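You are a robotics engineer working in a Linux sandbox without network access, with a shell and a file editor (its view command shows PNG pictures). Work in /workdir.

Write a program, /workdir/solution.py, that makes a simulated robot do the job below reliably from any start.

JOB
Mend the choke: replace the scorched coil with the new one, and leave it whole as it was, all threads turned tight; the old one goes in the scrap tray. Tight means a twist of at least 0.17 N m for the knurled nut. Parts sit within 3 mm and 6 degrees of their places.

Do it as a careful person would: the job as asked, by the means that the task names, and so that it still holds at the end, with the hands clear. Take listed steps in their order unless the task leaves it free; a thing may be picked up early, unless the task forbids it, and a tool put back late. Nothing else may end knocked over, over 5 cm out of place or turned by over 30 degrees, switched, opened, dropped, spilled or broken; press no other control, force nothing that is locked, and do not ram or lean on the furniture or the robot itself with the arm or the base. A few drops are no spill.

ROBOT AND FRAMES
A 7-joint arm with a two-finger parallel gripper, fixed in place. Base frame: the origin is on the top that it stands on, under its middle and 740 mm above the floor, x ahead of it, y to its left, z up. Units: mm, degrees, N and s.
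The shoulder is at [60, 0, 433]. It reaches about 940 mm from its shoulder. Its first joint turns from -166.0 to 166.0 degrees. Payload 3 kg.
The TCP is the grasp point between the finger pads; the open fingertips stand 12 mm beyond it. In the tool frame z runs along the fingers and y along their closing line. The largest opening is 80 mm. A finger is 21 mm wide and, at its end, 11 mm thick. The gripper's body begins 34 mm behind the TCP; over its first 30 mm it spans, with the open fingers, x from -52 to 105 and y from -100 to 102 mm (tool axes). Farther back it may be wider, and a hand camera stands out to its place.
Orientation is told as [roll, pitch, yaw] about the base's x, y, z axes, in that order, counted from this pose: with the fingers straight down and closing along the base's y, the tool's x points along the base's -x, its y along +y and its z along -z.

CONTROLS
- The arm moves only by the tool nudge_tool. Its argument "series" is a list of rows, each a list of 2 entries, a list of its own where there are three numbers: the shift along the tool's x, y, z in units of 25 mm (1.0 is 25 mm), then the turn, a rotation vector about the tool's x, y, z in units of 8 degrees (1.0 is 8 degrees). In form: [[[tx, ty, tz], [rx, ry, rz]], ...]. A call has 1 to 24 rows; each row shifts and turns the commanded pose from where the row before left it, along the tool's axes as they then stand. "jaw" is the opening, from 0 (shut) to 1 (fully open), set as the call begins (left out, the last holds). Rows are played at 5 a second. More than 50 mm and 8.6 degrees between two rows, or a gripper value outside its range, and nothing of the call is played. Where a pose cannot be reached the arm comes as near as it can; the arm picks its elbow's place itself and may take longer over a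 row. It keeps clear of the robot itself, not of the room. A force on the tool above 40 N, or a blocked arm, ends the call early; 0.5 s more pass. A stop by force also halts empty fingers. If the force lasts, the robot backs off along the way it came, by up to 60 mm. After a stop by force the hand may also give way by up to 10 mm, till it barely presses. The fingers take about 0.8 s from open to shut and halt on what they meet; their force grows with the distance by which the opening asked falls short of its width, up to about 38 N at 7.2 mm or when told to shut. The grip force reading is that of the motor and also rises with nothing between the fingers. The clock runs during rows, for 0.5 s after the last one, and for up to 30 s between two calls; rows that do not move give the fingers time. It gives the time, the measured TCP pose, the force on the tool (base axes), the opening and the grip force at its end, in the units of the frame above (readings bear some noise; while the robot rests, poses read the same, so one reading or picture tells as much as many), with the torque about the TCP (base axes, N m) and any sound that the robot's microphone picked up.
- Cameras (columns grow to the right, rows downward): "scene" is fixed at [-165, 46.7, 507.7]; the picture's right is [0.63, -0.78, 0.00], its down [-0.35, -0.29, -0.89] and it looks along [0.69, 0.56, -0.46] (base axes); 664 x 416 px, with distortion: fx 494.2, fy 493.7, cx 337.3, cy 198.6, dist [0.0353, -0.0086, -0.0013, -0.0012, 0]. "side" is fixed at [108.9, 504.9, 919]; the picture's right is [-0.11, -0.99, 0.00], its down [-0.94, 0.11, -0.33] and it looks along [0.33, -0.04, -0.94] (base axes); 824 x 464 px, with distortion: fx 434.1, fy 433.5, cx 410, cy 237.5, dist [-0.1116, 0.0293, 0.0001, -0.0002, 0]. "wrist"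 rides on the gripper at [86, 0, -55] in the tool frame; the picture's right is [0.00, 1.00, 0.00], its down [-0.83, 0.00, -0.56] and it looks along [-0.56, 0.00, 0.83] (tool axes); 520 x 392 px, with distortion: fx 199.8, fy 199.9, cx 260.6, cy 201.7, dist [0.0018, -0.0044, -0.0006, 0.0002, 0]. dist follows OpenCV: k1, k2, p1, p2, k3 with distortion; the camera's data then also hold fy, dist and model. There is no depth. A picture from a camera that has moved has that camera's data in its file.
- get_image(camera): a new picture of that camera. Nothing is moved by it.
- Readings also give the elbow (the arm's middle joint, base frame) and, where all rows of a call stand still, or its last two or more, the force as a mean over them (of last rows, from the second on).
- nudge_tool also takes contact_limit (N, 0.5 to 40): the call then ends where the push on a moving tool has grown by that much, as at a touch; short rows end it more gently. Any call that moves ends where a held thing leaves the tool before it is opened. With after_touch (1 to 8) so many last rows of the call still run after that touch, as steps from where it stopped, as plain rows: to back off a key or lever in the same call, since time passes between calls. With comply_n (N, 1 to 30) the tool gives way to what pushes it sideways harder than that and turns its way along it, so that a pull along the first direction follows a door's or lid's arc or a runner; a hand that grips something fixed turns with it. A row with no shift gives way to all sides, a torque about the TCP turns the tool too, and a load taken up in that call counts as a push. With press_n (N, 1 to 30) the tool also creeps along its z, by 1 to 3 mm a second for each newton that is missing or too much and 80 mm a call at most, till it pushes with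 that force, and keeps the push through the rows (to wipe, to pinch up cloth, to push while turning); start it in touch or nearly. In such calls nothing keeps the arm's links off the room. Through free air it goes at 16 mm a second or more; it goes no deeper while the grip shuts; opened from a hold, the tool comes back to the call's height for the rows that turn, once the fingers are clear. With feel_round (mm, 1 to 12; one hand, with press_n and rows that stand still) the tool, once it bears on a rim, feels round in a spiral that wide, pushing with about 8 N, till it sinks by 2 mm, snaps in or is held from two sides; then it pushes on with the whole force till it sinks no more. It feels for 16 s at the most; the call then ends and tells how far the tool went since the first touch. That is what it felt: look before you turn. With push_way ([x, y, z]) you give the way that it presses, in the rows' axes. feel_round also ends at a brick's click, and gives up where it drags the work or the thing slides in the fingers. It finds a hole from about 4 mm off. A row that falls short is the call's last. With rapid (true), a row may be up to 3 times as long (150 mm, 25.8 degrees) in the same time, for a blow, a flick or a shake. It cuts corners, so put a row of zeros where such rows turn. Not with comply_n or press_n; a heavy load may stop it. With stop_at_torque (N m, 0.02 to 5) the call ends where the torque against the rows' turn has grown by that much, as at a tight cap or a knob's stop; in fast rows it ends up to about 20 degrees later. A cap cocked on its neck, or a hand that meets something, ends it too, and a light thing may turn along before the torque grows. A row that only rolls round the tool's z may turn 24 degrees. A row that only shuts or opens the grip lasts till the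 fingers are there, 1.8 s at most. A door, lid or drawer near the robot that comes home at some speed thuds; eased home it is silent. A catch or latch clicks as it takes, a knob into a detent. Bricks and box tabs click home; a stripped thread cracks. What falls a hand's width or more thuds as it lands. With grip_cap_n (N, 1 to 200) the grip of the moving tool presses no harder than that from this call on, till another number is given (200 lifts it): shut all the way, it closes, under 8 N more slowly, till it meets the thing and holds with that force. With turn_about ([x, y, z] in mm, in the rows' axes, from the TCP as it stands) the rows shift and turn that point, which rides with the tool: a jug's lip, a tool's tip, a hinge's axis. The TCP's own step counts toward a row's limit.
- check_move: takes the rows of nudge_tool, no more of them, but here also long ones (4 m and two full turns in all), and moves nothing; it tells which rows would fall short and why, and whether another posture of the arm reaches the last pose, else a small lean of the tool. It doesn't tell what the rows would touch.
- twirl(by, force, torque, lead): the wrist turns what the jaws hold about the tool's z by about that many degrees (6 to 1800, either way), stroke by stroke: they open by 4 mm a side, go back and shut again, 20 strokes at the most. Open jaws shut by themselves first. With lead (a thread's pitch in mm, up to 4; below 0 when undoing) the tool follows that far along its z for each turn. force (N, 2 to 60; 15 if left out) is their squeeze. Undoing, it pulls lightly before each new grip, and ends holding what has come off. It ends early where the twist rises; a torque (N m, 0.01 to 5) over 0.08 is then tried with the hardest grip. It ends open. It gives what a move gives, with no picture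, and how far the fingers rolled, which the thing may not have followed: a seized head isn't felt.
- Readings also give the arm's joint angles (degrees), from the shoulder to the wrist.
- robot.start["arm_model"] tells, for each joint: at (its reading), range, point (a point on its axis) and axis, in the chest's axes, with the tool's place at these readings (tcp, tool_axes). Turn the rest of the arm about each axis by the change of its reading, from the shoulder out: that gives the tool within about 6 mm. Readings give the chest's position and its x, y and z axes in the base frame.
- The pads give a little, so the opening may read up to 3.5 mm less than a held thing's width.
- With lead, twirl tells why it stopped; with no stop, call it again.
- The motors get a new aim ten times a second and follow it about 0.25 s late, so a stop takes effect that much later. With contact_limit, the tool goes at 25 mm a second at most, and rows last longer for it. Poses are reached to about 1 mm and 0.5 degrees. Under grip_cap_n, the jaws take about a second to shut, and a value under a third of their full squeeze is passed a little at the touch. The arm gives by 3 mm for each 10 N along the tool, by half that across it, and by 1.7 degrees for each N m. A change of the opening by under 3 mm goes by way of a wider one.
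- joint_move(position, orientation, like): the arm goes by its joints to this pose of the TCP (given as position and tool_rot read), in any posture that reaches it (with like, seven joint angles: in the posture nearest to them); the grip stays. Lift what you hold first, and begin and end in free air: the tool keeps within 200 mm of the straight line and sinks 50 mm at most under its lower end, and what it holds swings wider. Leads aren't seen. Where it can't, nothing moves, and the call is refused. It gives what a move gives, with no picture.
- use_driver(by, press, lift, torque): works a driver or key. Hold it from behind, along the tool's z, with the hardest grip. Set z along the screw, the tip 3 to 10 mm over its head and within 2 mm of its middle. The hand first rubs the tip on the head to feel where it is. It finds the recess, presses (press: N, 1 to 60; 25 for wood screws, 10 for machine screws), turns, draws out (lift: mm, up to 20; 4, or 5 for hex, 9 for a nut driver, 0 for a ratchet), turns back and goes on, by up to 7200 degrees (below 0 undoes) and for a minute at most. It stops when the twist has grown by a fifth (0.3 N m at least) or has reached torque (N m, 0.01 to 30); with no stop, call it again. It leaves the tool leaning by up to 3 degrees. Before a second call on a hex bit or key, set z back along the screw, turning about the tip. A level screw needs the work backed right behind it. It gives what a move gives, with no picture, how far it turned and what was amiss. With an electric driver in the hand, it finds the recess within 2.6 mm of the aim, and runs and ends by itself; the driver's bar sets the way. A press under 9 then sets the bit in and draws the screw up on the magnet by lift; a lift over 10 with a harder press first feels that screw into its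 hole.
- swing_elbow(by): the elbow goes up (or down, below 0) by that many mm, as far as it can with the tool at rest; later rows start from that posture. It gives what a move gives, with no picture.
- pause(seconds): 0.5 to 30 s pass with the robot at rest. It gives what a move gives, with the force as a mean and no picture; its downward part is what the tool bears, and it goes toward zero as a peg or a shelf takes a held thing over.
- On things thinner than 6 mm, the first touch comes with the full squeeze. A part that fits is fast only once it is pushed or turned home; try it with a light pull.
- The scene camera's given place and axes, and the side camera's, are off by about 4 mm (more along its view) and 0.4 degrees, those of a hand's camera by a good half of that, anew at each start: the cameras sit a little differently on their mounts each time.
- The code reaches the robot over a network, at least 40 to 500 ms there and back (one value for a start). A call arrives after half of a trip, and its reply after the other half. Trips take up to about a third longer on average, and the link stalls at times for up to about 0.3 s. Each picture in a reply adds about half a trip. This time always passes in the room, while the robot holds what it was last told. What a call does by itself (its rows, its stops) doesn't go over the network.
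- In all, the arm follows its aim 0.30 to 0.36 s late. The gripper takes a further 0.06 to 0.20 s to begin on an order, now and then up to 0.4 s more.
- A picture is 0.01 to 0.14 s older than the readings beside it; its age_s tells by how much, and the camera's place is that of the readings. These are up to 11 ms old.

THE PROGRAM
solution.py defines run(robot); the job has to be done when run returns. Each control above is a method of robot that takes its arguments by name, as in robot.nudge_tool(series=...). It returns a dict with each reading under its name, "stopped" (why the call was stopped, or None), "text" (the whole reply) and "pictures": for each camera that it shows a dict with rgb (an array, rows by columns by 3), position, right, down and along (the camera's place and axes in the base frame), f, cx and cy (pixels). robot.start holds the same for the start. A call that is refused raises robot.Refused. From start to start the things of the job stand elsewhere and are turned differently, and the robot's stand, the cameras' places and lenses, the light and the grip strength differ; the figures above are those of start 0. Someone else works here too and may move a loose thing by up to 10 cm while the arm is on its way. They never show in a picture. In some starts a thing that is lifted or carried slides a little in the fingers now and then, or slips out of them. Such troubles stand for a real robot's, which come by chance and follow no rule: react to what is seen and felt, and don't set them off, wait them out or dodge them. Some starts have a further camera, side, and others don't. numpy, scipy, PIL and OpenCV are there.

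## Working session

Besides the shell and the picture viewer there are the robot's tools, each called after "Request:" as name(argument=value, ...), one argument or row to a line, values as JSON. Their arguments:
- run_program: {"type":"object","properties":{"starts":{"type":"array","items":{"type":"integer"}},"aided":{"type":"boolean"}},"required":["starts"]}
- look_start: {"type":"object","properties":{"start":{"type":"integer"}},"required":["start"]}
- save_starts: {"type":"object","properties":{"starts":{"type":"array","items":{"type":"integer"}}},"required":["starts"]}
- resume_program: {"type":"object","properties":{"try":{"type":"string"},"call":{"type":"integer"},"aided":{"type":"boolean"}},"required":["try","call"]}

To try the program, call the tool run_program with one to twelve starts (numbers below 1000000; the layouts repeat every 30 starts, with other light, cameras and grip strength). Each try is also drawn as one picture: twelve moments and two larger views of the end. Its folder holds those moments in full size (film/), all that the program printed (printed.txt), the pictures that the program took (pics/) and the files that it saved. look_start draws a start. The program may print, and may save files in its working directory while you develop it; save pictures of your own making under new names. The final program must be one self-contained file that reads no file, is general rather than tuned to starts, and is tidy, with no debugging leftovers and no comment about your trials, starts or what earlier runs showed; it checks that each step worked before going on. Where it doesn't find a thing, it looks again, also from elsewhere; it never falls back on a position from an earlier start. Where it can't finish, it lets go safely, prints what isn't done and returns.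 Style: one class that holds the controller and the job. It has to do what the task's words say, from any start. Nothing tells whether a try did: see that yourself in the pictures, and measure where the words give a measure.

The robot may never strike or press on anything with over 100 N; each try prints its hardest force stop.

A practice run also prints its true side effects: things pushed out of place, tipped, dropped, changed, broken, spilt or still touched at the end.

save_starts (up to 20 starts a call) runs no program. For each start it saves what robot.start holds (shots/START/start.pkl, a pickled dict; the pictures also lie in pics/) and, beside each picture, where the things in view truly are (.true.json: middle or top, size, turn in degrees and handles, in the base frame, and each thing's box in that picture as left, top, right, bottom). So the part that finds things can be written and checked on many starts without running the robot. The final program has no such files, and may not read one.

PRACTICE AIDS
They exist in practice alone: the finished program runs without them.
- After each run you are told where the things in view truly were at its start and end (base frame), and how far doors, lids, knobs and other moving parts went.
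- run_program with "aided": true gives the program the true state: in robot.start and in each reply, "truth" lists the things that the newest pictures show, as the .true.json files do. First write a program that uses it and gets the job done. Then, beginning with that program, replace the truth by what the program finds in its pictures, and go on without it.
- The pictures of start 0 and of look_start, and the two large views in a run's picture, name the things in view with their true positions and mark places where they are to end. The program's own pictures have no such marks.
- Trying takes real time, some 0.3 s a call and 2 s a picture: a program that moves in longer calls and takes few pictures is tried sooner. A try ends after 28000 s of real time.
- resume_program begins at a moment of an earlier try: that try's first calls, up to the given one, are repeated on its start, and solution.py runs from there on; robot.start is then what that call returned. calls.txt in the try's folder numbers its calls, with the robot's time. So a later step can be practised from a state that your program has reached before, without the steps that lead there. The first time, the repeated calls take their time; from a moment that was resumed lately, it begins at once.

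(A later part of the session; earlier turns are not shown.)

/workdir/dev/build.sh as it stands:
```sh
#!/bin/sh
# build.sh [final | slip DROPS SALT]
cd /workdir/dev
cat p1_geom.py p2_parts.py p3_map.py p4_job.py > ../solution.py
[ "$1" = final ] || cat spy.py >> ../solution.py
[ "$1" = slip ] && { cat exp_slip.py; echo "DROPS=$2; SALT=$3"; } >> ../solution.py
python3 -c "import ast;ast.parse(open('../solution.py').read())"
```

```bash
cd /workdir && cat dev/p4_job.py | sed -n 880,1215p
```

```text
        return pose

    def lift_off(self, part):
        wanted = unwound(spot(part.park), heading(part.park)) if part.park is not None else self.yaw()
        yaw = min(self.seat_yaws(part), key=lambda yaw: abs(yaw - wanted))
        pose = self.reach_for_seated(part, yaw)
        self.take(part, pose @ part.grip, pose)
        part.facing = round(yaw - heading(self.choke))
        if not self.move(raised(self.aim, part.entry - part.seat[2] + 8), 5, contact_limit=20):
            raise Setback(f"the {part.name} is stuck")

    def nut_is_fast(self):
        """Try the gripped nut with a light pull, and go back if it holds."""
        start = self.aim
        self.move(raised(start, 4), 2)
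        self.play([self.aim] * 3)
        fast = self.reading.get("mean force", self.reading["force"])[2] < -3.5
        if fast:
            self.move(start, 4)
        return fast

    def unscrew(self, nut):
        stroke = np.ptp(ROLL_RANGE)
        yaw = self.seat_yaws(nut)[0] - stroke
        self.reach_for_seated(nut, yaw)
        for _ in range(14):
            self.roll(stroke, lead=min(stroke / 360, THREAD - nut.off), jaw=0)
            nut.off = min(nut.off + stroke / 360, THREAD)
            if abs(self.reading["opening"] - nut.width) > 3:
                raise Setback("the fingers lost the nut")
            if nut.off == THREAD and not self.nut_is_fast():
                self.take(nut, self.tool(), self.tool() @ inverse(nut.grip))
                self.glide(raised(self.aim, 10), step=5)
                return
            self.roll(yaw - self.yaw(), jaw=(nut.width + 12) / 80)
        raise RuntimeError("a nut does not come off")

    def drag(self, part):
        """Move a part out from where the fingers cannot get round it."""
        plan = self.plan_drag(part)
        part.place = "lost"
        self.travel(lifted_to(plan.hand, max(plan.hand[2, 3] + 60, OVER_CHOKE)), jaw=0)
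        self.lower(raised(plan.hand, 0 if plan.gap else -8), 14, force=4)
        if abs(self.aim[2, 3] - plan.hand[2, 3]) < 5:
            push = dict(press_n=10, push_way=(-self.aim[2, :3]).round(4).tolist())
            if plan.gap:
                push = dict(contact_limit=15)
            self.play([self.aim] * 5, **push)
            self.move(frame(plan.shift * (1 + plan.gap / np.linalg.norm(plan.shift))) @ self.aim, 5, **push)
            part.pose = frame(plan.shift) @ part.pose
        self.glide(raised(self.aim, 20), step=5)
        raise Setback(f"the fingers cannot get round the {part.name}")

    def look_closely(self, part, grasp):
        """Correct a grasp of a part on the bench by a picture from just above it."""
        if not self.see(part, [self.look()], spot(grasp.pose), 130):
            part.place = "lost"
            raise Setback(f"the {part.name} is not where it was")
        pose = min(alike(part, part.pose), key=lambda pose: np.abs(pose - grasp.pose)[:3, :3].max())
        if part.round:
            pose = frame(spot(pose), grasp.pose[:3, :3])
        change = pose @ inverse(grasp.pose)
        if apart(spot(pose), spot(grasp.pose)) > 12 or abs(heading(change)) > 8:
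            raise Setback(f"the {part.name} had moved")
        grasp.hand, grasp.pose = change @ grasp.hand, pose

    def pick_up(self, part):
        grasp = self.plan_grasp(part)
        if grasp is None:
            self.drag(part)
        part.tried.append(grasp.hand)
        self.travel(raised(grasp.hand, 85), jaw=min((grasp.width + 14) / 80, 1))
        if part.place == "bench":
            self.look_closely(part, grasp)
        part.place = "lost"
        self.close_on(part, grasp.hand, part.height if grasp.kind == "rough" else grasp.width, grasp.width)
        self.take(part, grasp.hand, grasp.pose)
        self.held_as_usual = grasp.kind == "usual"
        if not self.move(raised(self.aim, 25), 5, contact_limit=15):
            self.release("lost")
            raise Setback(f"the {part.name} is caught")
        if self.held_as_usual:
            part.tried.pop()

    def take_up(self, part):
        """Get a part into the fingers, wherever it is."""
        if part.place == "lost":
            self.hunt(part)
        if part.place == "seat":
            self.unscrew(part) if part.threaded else self.lift_off(part)
        elif part.place != "hand":
            self.pick_up(part)

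    def set_down(self, foot, yaw):
        """Lower the held part until it stands; True if that is at the expected height.  One that is
        held anyhow may hang askew, so it is pressed flat."""
        goal = standing(self.held, self.in_hand, foot, yaw)
        if self.aim[2, 3] > goal[2, 3] + 50:
            self.glide(raised(goal, 42), step=20)
        touched = self.lower(raised(goal, -8), 17)
        if touched and not self.held_as_usual and self.foot_height() > foot[2] + 5:
            self.move(goal, 2, contact_limit=8)
        return touched and abs(self.foot_height() - foot[2]) < (8.5 if self.held_as_usual else 25)

    def set_aside(self):
        """Stand the held part on the bench.  After a makeshift grip that is a setback, since the
        part has to be looked at and taken anew."""
        part = self.held
        if not self.find_parking(part, self.in_hand, self.aim):
            raise RuntimeError(f"there is no room on the bench for the {part.name}")
        foot, yaw = spot(part.park), heading(part.park)
        try:
            self.carry(standing(part, self.in_hand, foot, yaw))
            if not self.set_down(foot, yaw):
                self.held_as_usual = False
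                raise Setback(f"the bench is not clear for the {part.name}")
        except Setback:
            part.tried += [part.park] * bool(self.held)
            raise
        if not self.held_as_usual:
            self.release("lost")
            raise Setback(f"the {part.name} needs a new grip")
        self.release("bench")
        part.pose = upright(at_height(spot(part.pose), 0), heading(part.pose))

    def is_down(self):
        """Whether the held part is on its seat.  One that seems a little high may only have slid
        in the fingers, which a picture tells."""
        part, seat = self.held, self.seat_of(self.held)
        high = self.foot_height() - seat[2, 3]
        if not 3 < high < 10:
            return abs(high) <= 3
        views = [self.look()]
        down, up = (fit(views, placed(part.solids), pose, (1, 1, 0.7, 0, 0, 0.3), self.scene(), spans=(4, 2.5))
                    for pose in (seat, lifted_to(seat, part.entry)))
        return down.score > max(up.score, 0.3)

    def insert(self):
        """Put the held part over its posts and down on its seat."""
        part = self.held
        part.off = THREAD * part.threaded
        foot = spot(self.seat_of(part))
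        yaw = min(self.seat_yaws(part), key=lambda yaw: abs(yaw - self.yaw()))
        self.carry(standing(part, self.in_hand, foot, yaw))
        for along, across, twist in ATTEMPTS[:3 if part.round else None]:
            goal = standing(part, self.in_hand, foot + ray(yaw) * along + ray(yaw + 90) * across, yaw + twist)
            entry = raised(goal, part.entry - foot[2])
            self.glide(raised(entry, 10), step=10)
            self.home_in(raised(entry, 10))
            touched = self.lower(raised(entry, -4), 10, force=2, fine=1)
            if not touched or self.foot_height() < part.entry - 2.5:
                touched = self.lower(raised(goal, -8), 15, force=6)
            if not touched:
                break
            if part.round and self.foot_height() > foot[2] + 3:
                self.play([self.aim] * 2, press_n=8, feel_round=4)
            if self.is_down():
                return
            self.glide(lifted_to(self.aim, entry[2, 3] + 10), step=5)
        self.set_aside()
        self.study_choke()
        raise Setback(f"the {part.name} does not go over its posts")

    def turn_nut(self, nut, turns):
        """Run the gripped nut down by so many turns, taking a new grip where the wrist's range ends."""
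        goal = nut.off - turns
        while nut.off > goal + 0.01:
            low, high = bearing(spot(self.aim)) + np.array(ROLL_RANGE)
            by = min((nut.off - goal) * 360, high - low)
            if self.yaw() - low < by - 1:
                self.roll(30 * ((high - self.yaw() + 1) // 30), jaw=(nut.width + 12) / 80)
                by = min(by, self.yaw() - low + 1)
            before = self.yaw()
            self.roll(-by, lead=-by / 360, jaw=0)
            if abs(self.reading["opening"] - nut.width) > 3 or before - self.yaw() < 1:
                raise Setback("the fingers lost the nut")
            nut.off -= (before - self.yaw()) / 360

    def creep(self, nut, twist):
        """Turn the gripped nut on in small steps until it has twice resisted with this twist, or
        until the pads only slip on it."""
        felt = [0.0]
        while sum(np.array(felt) > twist) < 2 and sum(np.array(felt) > 0.21) < 14:
            if len(felt) > 150:
                raise RuntimeError("a nut does not get tight")
            if self.yaw() - bearing(spot(self.aim)) < ROLL_RANGE[0] + 8:
                self.roll(270, lead=-0.5, jaw=(nut.width + 12) / 80)
                self.set_jaw(0)
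            step = 7 if felt[-1] < 0.1 else 3
            self.roll(-step)
            nut.off = max(nut.off - step / 360, 0)
            felt.append(self.reading["torque"][2])

    # ------------------------------------------------------------------------------------- job

    def persist(self, step, *arguments):
        """Each step starts from whatever state it finds, so after a setback it is simply redone."""
        for _ in range(20):
            try:
                return step(*arguments)
            except Setback as setback:
                reason = setback
                self.back_off()
        raise RuntimeError(reason)

    def back_off(self):
        """Open the empty fingers and lift them clear; untwist the wrist if it has turned over."""
        with suppress(Setback):
            if not self.held:
                self.set_jaw(max(self.reading["opening"] + 14, 40))
            self.rise(OVER_CHOKE + 20)
            if abs(self.reading["joint angles"][4]) > 120:
                self.rise(390)
                self.swing(around(410, bearing(spot(self.aim)), 390))

    def fetch(self, part):
        """Get a part into the fingers in the usual way, with a new grip if need be."""
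        self.take_up(part)
        if not self.held_as_usual:
            self.set_aside()

    def take_off(self, part):
        self.take_up(part)
        self.set_aside()

    def scrap(self, coil):
        self.fetch(coil)
        for _ in range(3):
            middle = spot(self.tray.pose)
            foot = around(np.clip(300, radius(middle), radius(middle) + 18), bearing(middle), 4)
            relief = spread(self.relief(self.tray), 15)
            hands = [reachable(standing(coil, self.in_hand, foot, yaw)) for yaw in self.yaw() + np.arange(0, 360, 15)
                     if roll_left(foot, yaw) > 10]
            hand = min(hands, key=lambda hand: (
                abs(yaw_of(hand) - self.yaw()) + 20 * max(overlap(relief, apply(hand, underside(58, 10))), 0)
                + 4 * max(220 - radius(spot(hand @ self.mount)), 0) + 5 * failures(coil, hand)))
            self.carry(hand, floor=70)
            if not self.see(self.tray, [self.look()], middle, 130):
                self.set_aside()
                self.see(self.tray, self.look_over(middle, OVER_ALL), middle, 300)
                raise Setback("the tray had moved")
            if apart(spot(self.tray.pose), middle) < 6:
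                if not self.set_down(foot, yaw_of(hand)):
                    coil.tried.append(hand)
                    raise Setback("the coil did not reach the tray's floor")
                self.release("tray")
                self.rise(110)
                if self.weigh_up(coil, [self.look()], coil.pose, (4, 4, 3, 0, 0, 0)).score < 0.3:
                    coil.place = "lost"
                    raise Setback("the coil does not stand in the tray")
                coil.park = None
                return
        raise Setback("the tray does not stay in its place")

    def put_on(self, part):
        if part.place == "lost":
            self.hunt(part)
        if part.place == "seat" and not part.threaded:
            return
        self.fetch(part)
        self.insert()
        if part.threaded:
            part.place, self.held = "seat", None
            self.turn_nut(part, THREAD - 0.3)
            if not self.nut_is_fast():
                self.take(part, self.tool(), self.tool() @ inverse(part.grip))
                raise Setback("the nut has not caught its thread")
            self.set_jaw(part.width + 14)
        else:
            self.release("seat")
            self.rise(160)
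            if not self.on_seat(part, [self.look()]):
                part.place = "lost"
                raise Setback(f"the {part.name} is not on its seat")
        part.park = None

    def tighten(self, nut, twist):
        self.reach_for_seated(nut, self.seat_yaws(nut)[0])
        self.creep(nut, twist)
        self.set_jaw(nut.width + 14)

    def steps(self):
        """The job, step by step; each is named before it is done."""
        yield "finding the choke, the new coil and the tray"
        self.persist(self.survey)
        leg = self.scorched_leg(self.persist(self.study_choke))
        self.bench, self.free = map_bench(self.views, self.scene(), spot(self.choke))
        old_coil, ring = self.coils[leg], self.rings[leg]
        old_coil.name, self.new_coil.seat = "scorched coil", old_coil.seat
        yield "bringing both nuts within reach"
        self.persist(self.bring_in_reach)
        self.plan_layout(ring)
        for part in (*self.nuts, *self.bars, ring):
            yield f"taking off the {part.name}"
            self.persist(self.take_off, part)
        yield "putting the scorched coil in the tray"
        self.persist(self.scrap, old_coil)
        self.persist(self.study_choke)
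        for part in (self.new_coil, ring, *reversed(self.bars), *self.nuts):
            yield f"putting on the {part.name}"
            self.persist(self.put_on, part)
        yield "tightening the nuts"
        first, second = self.nuts
        for nut, twist in ((second, 0.12), (first, TIGHT), (second, TIGHT), (first, TIGHT - 0.04)):
            self.persist(self.tighten, nut, twist)
        yield "sliding the choke back to its place"
        self.persist(self.slide_back)

    def let_go(self):
        """Put down what is held, on the spot if it will go nowhere else, and lift the fingers clear."""
        for _ in range(3):
            with suppress(Setback, RuntimeError):
                if self.held:
                    self.set_aside()
            self.back_off()
        if self.held:
            self.lower(lifted_to(self.aim, 12), 30)
            self.release("lost")
        self.rise(260)

    def run(self):
        doing = None
        try:
            for doing in self.steps():
                pass
            print("The choke is mended and the scorched coil is in the tray.")
        except (RuntimeError, self.robot.Refused) as trouble:
            print(f"Not done: {doing}, and all that follows it: {trouble}.")
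        try:
            self.persist(self.let_go)
        except (RuntimeError, self.robot.Refused) as trouble:
            print(f"The hand could not be put safely away: {trouble}.")


def run(robot):
    ChokeRepair(robot).run()
```

```bash
cd /workdir && cat dev/spy.py dev/exp_slip.py dev/s.sh dev/w.sh dev/v.sh dev/ed.py; cat dev/p2_parts.py dev/p3_map.py
```

```text
# ======== DEV ONLY ========
import pickle, time, traceback, functools
np.set_printoptions(suppress=True,precision=1,linewidth=250)
_f=None; _log=[]; _depth=[0]; _job=[None]; _truth={}
def say(*a): print(' '*_depth[0]+' '.join(map(str,a)),file=_f,flush=True)
class Spy:
    def __init__(s,r): s._r=r; s.start=r.start; s.Refused=r.Refused; s.n=0; s.last=r.start
    def __getattr__(s,name):
        def call(**k):
            s.n+=1; r=getattr(s._r,name)(**k)
            for t in r.get('truth',[]):
                if 'centre' in t: _truth.setdefault(s.n,[]).append(t)
            if name=='get_image':
                j=_job[0]
                _log.append({'n':s.n,**{k:v for k,v in s.last.items() if k not in('pictures','truth','text')},'truth':r.get('truth',[]),'mount':j.mount.copy(),'choke':j.choke,'held':j.held and j.held.name,'in_hand':j.in_hand,'parts':[(p.name,p.place,p.pose,p.off) for p in j.parts]})
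                say('#%d look'%s.n); return r
            s.last=r; s.note=(name,k); return r
        return call
def _d(x):
    if isinstance(x,Record): return getattr(x,'name','view')
    if isinstance(x,np.ndarray) and x.shape==(4,4): return f'<{spot(x)} {heading(x):.1f}>'
    if isinstance(x,float): return f'{x:.2f}'
    if isinstance(x,(list,tuple)): return '['+','.join(_d(y) for y in x[:6])+']'
    return str(x)
def _err(name,pose):
    if not _truth: return ''
    T=[t for n in range(_job[0].robot.n-6*(name!='choke core'),_job[0].robot.n+1)[::-1] for t in _truth.get(n,[]) if t['name']==name]
    if not T: return 'unseen'
    t=min(T,key=lambda t:np.linalg.norm(np.array(t['centre'])-spot(pose)))
    c=apply(pose,[0,0,t['size'][2]/2])
    return f"ERR {c-t['centre']} yaw {wrap(heading(pose)-t['yaw'],180):.1f} tilt {t['tilt']}"
def _trace(name):
    f=getattr(ChokeRepair,name)
    def g(self,*a,**k):
        say('>',name,*map(_d,a)); _depth[0]+=1
        try: r=f(self,*a,**k)
        except Exception as e:
            if not hasattr(e,'_seen'): e._seen=1; say('!!',type(e).__name__,e)
            raise
        finally: _depth[0]-=1
        if name=='search_choke': say('  =',r and _d(r.pose),r and _err('choke core',r.pose),_sc)
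        elif name=='see': say('  =',r,r and _d(a[0].pose),r and _err(a[0].name,a[0].pose),_sc)
        elif name in('on_seat','is_down'): say('  =',r,_sc)
        elif name=='plan_grasp': say('  =',r and (spot(r.hand),round(yaw_of(r.hand)),lean_of(r.hand),r.kind,round(r.price),round(r.width),round(righting(inverse(r.hand)@r.pose)[1])))
        elif name=='locate': say('  =',[(round(merit(f),2),spot(f.pose).round().tolist(),round(tilt(f.pose))) for f in r])
        elif name=='hunt': say('  =',a[0].place,apply(inverse(self.choke),spot(a[0].pose)),round(tilt(a[0].pose)),_err(a[0].name,a[0].pose))
        elif name=='plan_drag': say('  =',spot(r.hand),lean_of(r.hand),r.shift,'push' if r.gap else 'top')
        elif name=='plan_parking': say('  =',_d(a[0].park))
        elif name=='study_choke': say('  =',_d(self.choke),_err('choke core',self.choke),_sc)
        elif name=='bring_in_reach': np.savez_compressed('map.npz',bench=self.bench,free=self.free)
        elif r is not None and name!='reach_for_seated': say('  =',_d(r))
        _sc.clear()
        return r
    setattr(ChokeRepair,name,g)
_sc=[]; _lf=[0]; _fit=fit; _col=colour_at
def fit(*a,**k):
    r=_lf[0]=_fit(*a,**k); _sc.append((round(r.score,2),r.count)); return r
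def colour_at(*a):
    r=_col(*a); _sc.append('/'.join('%d'%x for x in r)); return r
_play=ChokeRepair.play
def _p(self,poses,**k):
    want=poses[-1]
    try: return _play(self,poses,**k)
    finally:
        l=self.reading; T=self.tool()
        std=('clock','position','tool_rot','force','torque','opening','gripper_force','joint angles','elbow','joints allow','chest','mean force')
        ex=[x for x in l['text'].split('\n') if x and not x.startswith(std)]
        say(f"#{self.robot.n} {l['clock']:.0f}s n{len(poses)}",spot(T),round(self.yaw(),1),'e',spot(T)-spot(want),(T[:3,:3]@turn_between(want[:3,:3],T[:3,:3])),'F',np.array(l.get('mean force',l['force'])),'T%.2f'%l['torque'][2],'op',l['opening'],'j3',round(l['joint angles'][2]),' '.join(f'{a}={_d(b)}' for a,b in k.items()),('STOP '+l['stopped']) if l['stopped'] else '',*ex)
ChokeRepair.play=_p
for _n in 'survey study_choke scorched_leg first_bearing swing bring_in_reach search_choke see on_seat is_down plan_grasp haul drag plan_drag locate hunt plan_parking plan_slide slide take_off scrap put_on tighten unscrew lift_off pick_up set_aside insert turn_nut creep back_off let_go'.split():
    if hasattr(ChokeRepair,_n): _trace(_n)
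def run(robot):
    global _f
    _f=open('log.txt','w'); t=time.process_time()
    j=_job[0]=ChokeRepair(Spy(robot))
    try: j.run()
    except Exception: say(traceback.format_exc()); print(traceback.format_exc()[-600:])
    finally: pickle.dump(_log,open('log.pkl','wb')); say('cpu',time.process_time()-t)

# ---- practice only: let some parts fall on their way, to exercise the recovery
_carry=ChokeRepair.carry; _n=[0]; _R=[None]
def _c(self,goal,floor=30):
    if _R[0] is None:
        _R[0]=np.random.default_rng(int(abs(self.robot.start['position'][0])*10)+SALT); _R.append(set(_R[0].choice(16,DROPS,replace=False).tolist()))
    rng=_R[0]
    if not self.held_as_usual: return _carry(self,goal,floor)
    _n[0]+=1
    if _n[0]-1 not in _R[1]: return _carry(self,goal,floor)
    got=[]; self.sweep=lambda poses,**k: got.extend(poses); _carry(self,goal,floor); del self.sweep
    k=int(rng.integers(1,max(2,len(got)-1))); self.sweep(got[:k])
    say('INDUCED',self.held.name,apply(inverse(self.choke),spot(self.tool()@self.in_hand)))
    self.play(got[k:k+2] or [self.aim],jaw=(self.held_width+5)/80); self.set_jaw(0); self.check_hold()
    raise Setback('induced drop did not happen')
ChokeRepair.carry=_c
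#!/bin/sh
# summary of runs: s.sh 013
for d in runs/$1_start*; do echo "== $d $(tail -1 $d/log.txt | cut -c1-9) $(grep -c 'press_n' $d/log.txt) feel; $(cat $d/printed.txt | tr '\n' ' ' | cut -c1-200)"; grep -n '!!' $d/log.txt | sed 's/InterruptedError //; s/  */ /g' | cut -c1-130 | head -${2:-8}; done
#!/bin/sh
# the decisions only: w.sh run from to
sed -n "$2,$3p" runs/$1/log.txt | grep -n -v -E '^ *(#[0-9]+ look|> (back_off|hunt|plan_|pick_up|drag|locate|put_on|take_off))' | grep -E '!!| = |STOP|press_n|INDUCED|heard|> ' | sed 's/stopped in row/r/; s/the force on the tool changed by as much as was asked.*/touch/; s/the force on the tool passed its limit/FORCE/; s/contact_limit/cl/; s/\[ */[/g; s/  */ /g; s/ j3 [-0-9]*//; s/InterruptedError //; s/push_way.*//; s/\] \[[-0-9. ]*\] F/] F/' | cut -c1-${4:-130}
#!/bin/sh
# compact log view: v.sh run from to [width]
sed -n "$2,$3p" runs/$1/log.txt | sed 's/stopped in row/r/; s/the force on the tool changed by as much as was asked.*/touch/; s/contact_limit/cl/; s/\[ */[/g; s/  */ /g; s/ j3 [-0-9]*//' | cut -c1-${4:-170}
import re
p='/workdir/dev/p4_job.py'; s=open(p).read()
def sub(a,b,n=1):
    global s
    assert s.count(a)>=1,('missing',a)
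    assert n!=1 or s.count(a)==1,('many',a)
    s=s.replace(a,b)
def meth(name,new,ind='    '):
    """replace a whole def"""
    global s
    m=re.search(r'^'+ind+r'def '+name+r'\(.*?(?=^'+ind+r'(def |class |# -)|^\S|\Z)',s,re.S|re.M)
    assert m,name
    tail=re.search(r'\n*\Z',m.group(0)).group(0)
    s=s[:m.start()]+(new.strip('\n')+tail if new else '')+s[m.end():]
def save(): open(p,'w').write(s)


# --------------------------------------------------------------------------------------- parts

FINGERS_DOWN = np.diag([-1.0, 1.0, -1.0])
LEGS = (-60.0, 0.0, 60.0)
STUDS = (-102.0, 102.0)
CORE = [block(240, 84, 0, 8), block(150, 26, 8, 22),
        *(drum(5.5, 8, 113, x) for x in STUDS), *(drum(20, 22, 67, x) for x in LEGS),
        *(drum(4.8, 67, 88, x) for x in (LEGS[0], LEGS[2]))]
TRAY = [block(120, 120, 0, 30, corner=4, rim=5, hollow=26)]
NUT = [drum(24.2, 8, 20, bore=7), drum(14, 0, 8, bore=7)]
CLAMP = [block(226, 23.8, 0, 10, corner=5, holes=(102, 8))]
INSULATOR = [block(150, 22, 0, 10, corner=1.5, holes=(60, 7))]
YOKE = [block(150, 26, 0, 14, holes=(60, 7))]
RING = [drum(34, 0, 11, bore=24)]
COIL = [drum(44, 0, 34, bore=23.4)]


def part(name, solids, size, grip, seat, entry, tint):
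    """size is length, width and height, grip the TCP's height over the foot, seat the foot's x
    and z in the choke, entry the foot's height as the holes meet their posts, and tint a test of
    the top's red, green and blue.  The long bar is held off its middle, so that the camera sees
    one of its holes.  place is "seat", "hand", "bench", "tray", "astray" or "lost"."""
    length, width, height = size
    across = np.linspace(-0.3, 0.3, 15) * length * (length != width)
    face = np.c_[across, np.zeros(15), np.full(15, height)]
    if length == width:
        face += ray(np.arange(15) * 24) * 0.42 * width
    return Record(name=name, solids=solids, length=length, width=width, height=height,
                  round=length == width, threaded=solids is NUT, tint=tint, face=face,
                  points=np.vstack([solid.edges[:, :3] for solid in solids]),
                  waist=UP * (solids[0].low + solids[0].high) / 2,
                  grip=frame([-12 * (length > 200), 0, grip], FINGERS_DOWN),
                  seat=np.array([seat[0], 0.0, seat[1]]), entry=entry,
                  place="seat", pose=None, park=None, facing=None, off=0.0, tried=[])


def nut_on(stud):
    return part("knurled nut", NUT, (24.2, 24.2, 20), 15.5, (stud, 101), 113,
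                lambda r, g, b: (g > 1.15 * b) & (r - g < 1.2 * (g - b)))


def coil_on(leg, name):
    return part(name, COIL, (44, 44, 34), 36, (leg, 22), 67,
                lambda r, g, b: (r > 1.4 * b) & (g > 1.25 * b))


def ring_on(leg):
    return part("spacer ring", RING, (34, 34, 11), 13.5, (leg, 56), 67,
                lambda r, g, b: (r < 1.25 * g) & (g < 1.55 * b))


def bars():
    """From the top down."""
    return [
        part("clamp bar", CLAMP, (226, 24, 10), 13.5, (0, 91), 113, lambda r, g, b: r < 1.3 * b),
        part("insulating bar", INSULATOR, (150, 22, 10), 13.5, (0, 81), 88,
             lambda r, g, b: r > 1.2 * g),
        part("iron yoke", YOKE, (150, 26, 14), 14, (0, 67), 88, lambda r, g, b: r < 1.12 * g),
    ]


def scrap_tray():
    return part("scrap tray", TRAY, (120, 120.1, 30), 0, (0, 0), 0, lambda r, g, b: r > 1.25 * g)


def alike(part, pose):
    """The poses that a part's symmetry makes the same as this one."""
    if part.round and 10 < tilt(pose) < 170:
        pose = pose @ upright(UP * 0, np.degrees(np.arctan2(pose[2, 1], pose[2, 0])))
    sides = [pose] if part.threaded else [pose, pivoted(pose, part.waist, [0, 180, 0])]
    return [side @ upright(UP * 0, spin) for side in sides
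            for spin in range(0, 360, 15 if part.round else 180)]


def attitudes(part):
    """The ways a part may come to rest, with its waist over the origin, and the yaws that differ."""
    if part.round:
        leans = [([0, pitch, 0], range(0, 360, 20) if pitch % 180 else [0])
                 for pitch in range(0, 181 if part.threaded else 91, 18)]
    else:
        leans = [([roll, 0, 0], range(0, 180, 3)) for roll in (0, 22, 90, -22)]
        leans += [([0, pitch, 0], range(0, 360, 3)) for pitch in (5, 12, 22)]
    poses = [(frame(UP * 0, turn(lean)) @ frame(-part.waist), yaws) for lean, yaws in leans]
    return [(raised(pose, -apply(pose, part.points)[:, 2].min()), yaws) for pose, yaws in poses]


# ----------------------------------------------------------------------------------- bench map

CELL = 5.0
GRID = plan_grid((0, 0), 1000, CELL)


def cells(points):
    """Column and row in GRID of each point."""
    index = ((np.asarray(points)[..., :2] - GRID[0, 0, :2]) / CELL).round().astype(np.int32)
    return index.clip(0, len(GRID) - 1)


def look_up(plan, points):
    index = cells(points)
    return plan[index[..., 1], index[..., 0]]


def patch(pose, length, width, ahead=0.0):
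    """Points that fill a rectangle in a pose's frame, its middle that far along x."""
    x, y = np.meshgrid(np.linspace(-length / 2, length / 2, int(length / 3) + 2) + ahead,
                       np.linspace(-width / 2, width / 2, int(width / 3) + 2))
    return apply(pose, np.c_[x.ravel(), y.ravel(), np.zeros(x.size)])


def stamp(points):
    plan = np.zeros(GRID.shape[:2], bool)
    index = cells(points)
    plan[index[:, 1], index[:, 0]] = True
    return plan


def room(blocked):
    """How far each cell is from the nearest blocked one."""
    return cv2.distanceTransform((~blocked).astype(np.uint8), cv2.DIST_L2, 5) * CELL


def closed(plan, gap):
    return room(room(plan) > gap) > gap


def relief_of(body):
    """How high a body stands on each cell."""
    relief = np.zeros(GRID.shape[:2], np.float32)
    for pose, solid in body:
        points = apply(pose, solid.edges[:, :3])
        index = cells(points)
        top = float(points[:, 2].max() - solid.hollow)
        relief = np.maximum(relief, cv2.fillConvexPoly(0 * relief, cv2.convexHull(index), top))
        np.maximum.at(relief, (index[:, 1], index[:, 0]), points[:, 2])
    return relief


def spread(relief, by):
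    size = 2 * round(by / CELL) + 1
    return cv2.dilate(relief, cv2.getStructuringElement(cv2.MORPH_ELLIPSE, (size, size)))


def overlap(relief, points):
    """How far a set of points has to rise to be clear of the relief."""
    return (look_up(relief, points) - points[..., 2]).max(-1)


def ground_in(view, seeds, body):
    """Three masks of a picture: bare bench or floor (wide smooth areas of about the seed points'
    colour), what the known body covers, and sharp edges."""
    covered = np.zeros_like(view.clear)
    for pose, solid in body:
        where = project(view, apply(pose, solid.edges[:, :3]))
        where = where[(where != -99).all(1)]
        if len(where):
            cv2.fillConvexPoly(covered, cv2.convexHull(where.round().astype(np.int32)), 1)
    covered = cv2.dilate(covered, np.ones((9, 9), np.uint8))
    tone = np.log(view.image + 20)
    fine = cv2.GaussianBlur(tone, (0, 0), 0.7) - cv2.GaussianBlur(tone, (0, 0), 4)
    slope = sum(cv2.Sobel(fine, cv2.CV_32F, *order, scale=1 / 8) ** 2 for order in ((1, 0), (0, 1)))
    slope = np.sqrt(slope.mean(2))
    smooth = cv2.erode(((slope < 0.016) & (view.clear > covered)).astype(np.uint8), np.ones((3, 3)))
    _, labels, stats, _ = cv2.connectedComponentsWithStats(smooth, connectivity=4)
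    where = project(view, seeds)
    tones = sample(tone, where)[sample(smooth, where, cv2.INTER_NEAREST, cv2.BORDER_CONSTANT) > 0]
    if len(tones) < 20:
        return None
    bare, off = np.zeros_like(covered), tone - np.median(tones, axis=0)
    for label in 1 + np.flatnonzero(stats[1:, cv2.CC_STAT_AREA] > 800):
        typical = np.median(off[labels == label], axis=0)
        if np.ptp(typical) < 0.16 and -0.4 < typical.mean() < 0.32 - 2 * np.ptp(typical):
            bare[labels == label] = 1
    bare[off.mean(2) < -0.55] = 0
    return cv2.dilate(bare, np.ones((5, 5))), covered, (slope > 0.011).astype(np.uint8)


def inside_rim(rim, inside):
    """The cells on the same side as a point of each long straight line in the rim."""
    result = None
    for _ in range(3):
        lines = cv2.HoughLines(rim.astype(np.uint8), 1, np.pi / 720, 45)
        if lines is None:
            break
        reach, angle = lines[0, 0]
        side = (GRID - GRID[0, 0]) @ ray(np.degrees(angle)) - reach * CELL
        side *= np.sign(look_up(side, inside))
        rim = rim & (np.abs(side) > 4 * CELL)
        result = side > 0 if result is None else result & (side > 0)
    return result


def map_bench(views, body, inside):
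    """Where the bench can take a part, and where nothing but the known body stands up from it.
    A place in the air is free if a picture shows bare ground, or that body, behind it.  A plain
    wall looks the same, so both are trusted only near the body."""
    distance = room(relief_of(body) > 0)
    seeds = GRID[(distance > 10) & (distance < 30)]
    counts = np.zeros(GRID.shape[:2] + (3,))
    through = {40: np.zeros(GRID.shape[:2], bool), 85: np.zeros(GRID.shape[:2], bool)}
    for view in views:
        masks = ground_in(view, seeds, body)
        if masks is None:
            continue
        bare, covered, sharp = masks
        open_to_view = view.clear > covered
        shown = np.dstack([bare, sharp & open_to_view, open_to_view])
        eye = spot(view.camera)
        steep = np.linalg.norm(GRID - at_height(eye, 0), axis=2, keepdims=True) < 1.5 * eye[2]
        counts += steep * sample(shown, project(view, GRID), cv2.INTER_NEAREST, cv2.BORDER_CONSTANT)
        for height, free in through.items():
            where = project(view, GRID + UP * height)
            free |= sample(bare | covered, where, cv2.INTER_NEAREST, cv2.BORDER_CONSTANT) > 0
    bare, sharp = (counts[..., i] / np.maximum(counts[..., 2], 1) for i in (0, 1))
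    bench = closed((bare > 0.45) | (distance < 18), 10)
    within = inside_rim((sharp > 0.55) & (cv2.blur(sharp, (13, 13)) < 0.42) & bench, inside)
    bench &= distance < 70 if within is None else within & (distance < 220)
    labels = cv2.connectedComponents(bench.astype(np.uint8), connectivity=4)[1]
    return labels == look_up(labels, inside), closed(through[40] & through[85], 10) & (distance < 320)
```

```bash
cd /workdir && sed -i "s/elif name=='plan_parking': say('  =',_d(a\[0\].park))/elif name=='plan_parking': say('  =',_d(r))/" dev/spy.py && grep -n "plan_parking" dev/spy.py | cut -c1-100; tail -1 runs/023_start1/*.py 2>/dev/null; ls runs/023_start1; dev/build.sh slip 2 1; tail -2 solution.py
```

```text
50:        elif name=='plan_parking': say('  =',_d(r))
72:for _n in 'survey study_choke scorched_leg first_bearing swing bring_in_reach search_choke see on
DROPS=2; SALT=1
calls.txt
film.png
log.pkl
log.txt
map.npz
printed.txt
solution.py
ChokeRepair.carry=_c
DROPS=2; SALT=1
```

```bash
cd /workdir && tail -1 runs/023_start1/solution.py; ls runs | grep 023
```

```text
DROPS=2; SALT=1
023_start0
023_start1
023_start10
023_start12
023_start19
023_start2
023_start27
023_start3
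023_start4
023_start5
023_start7
023_start8
```

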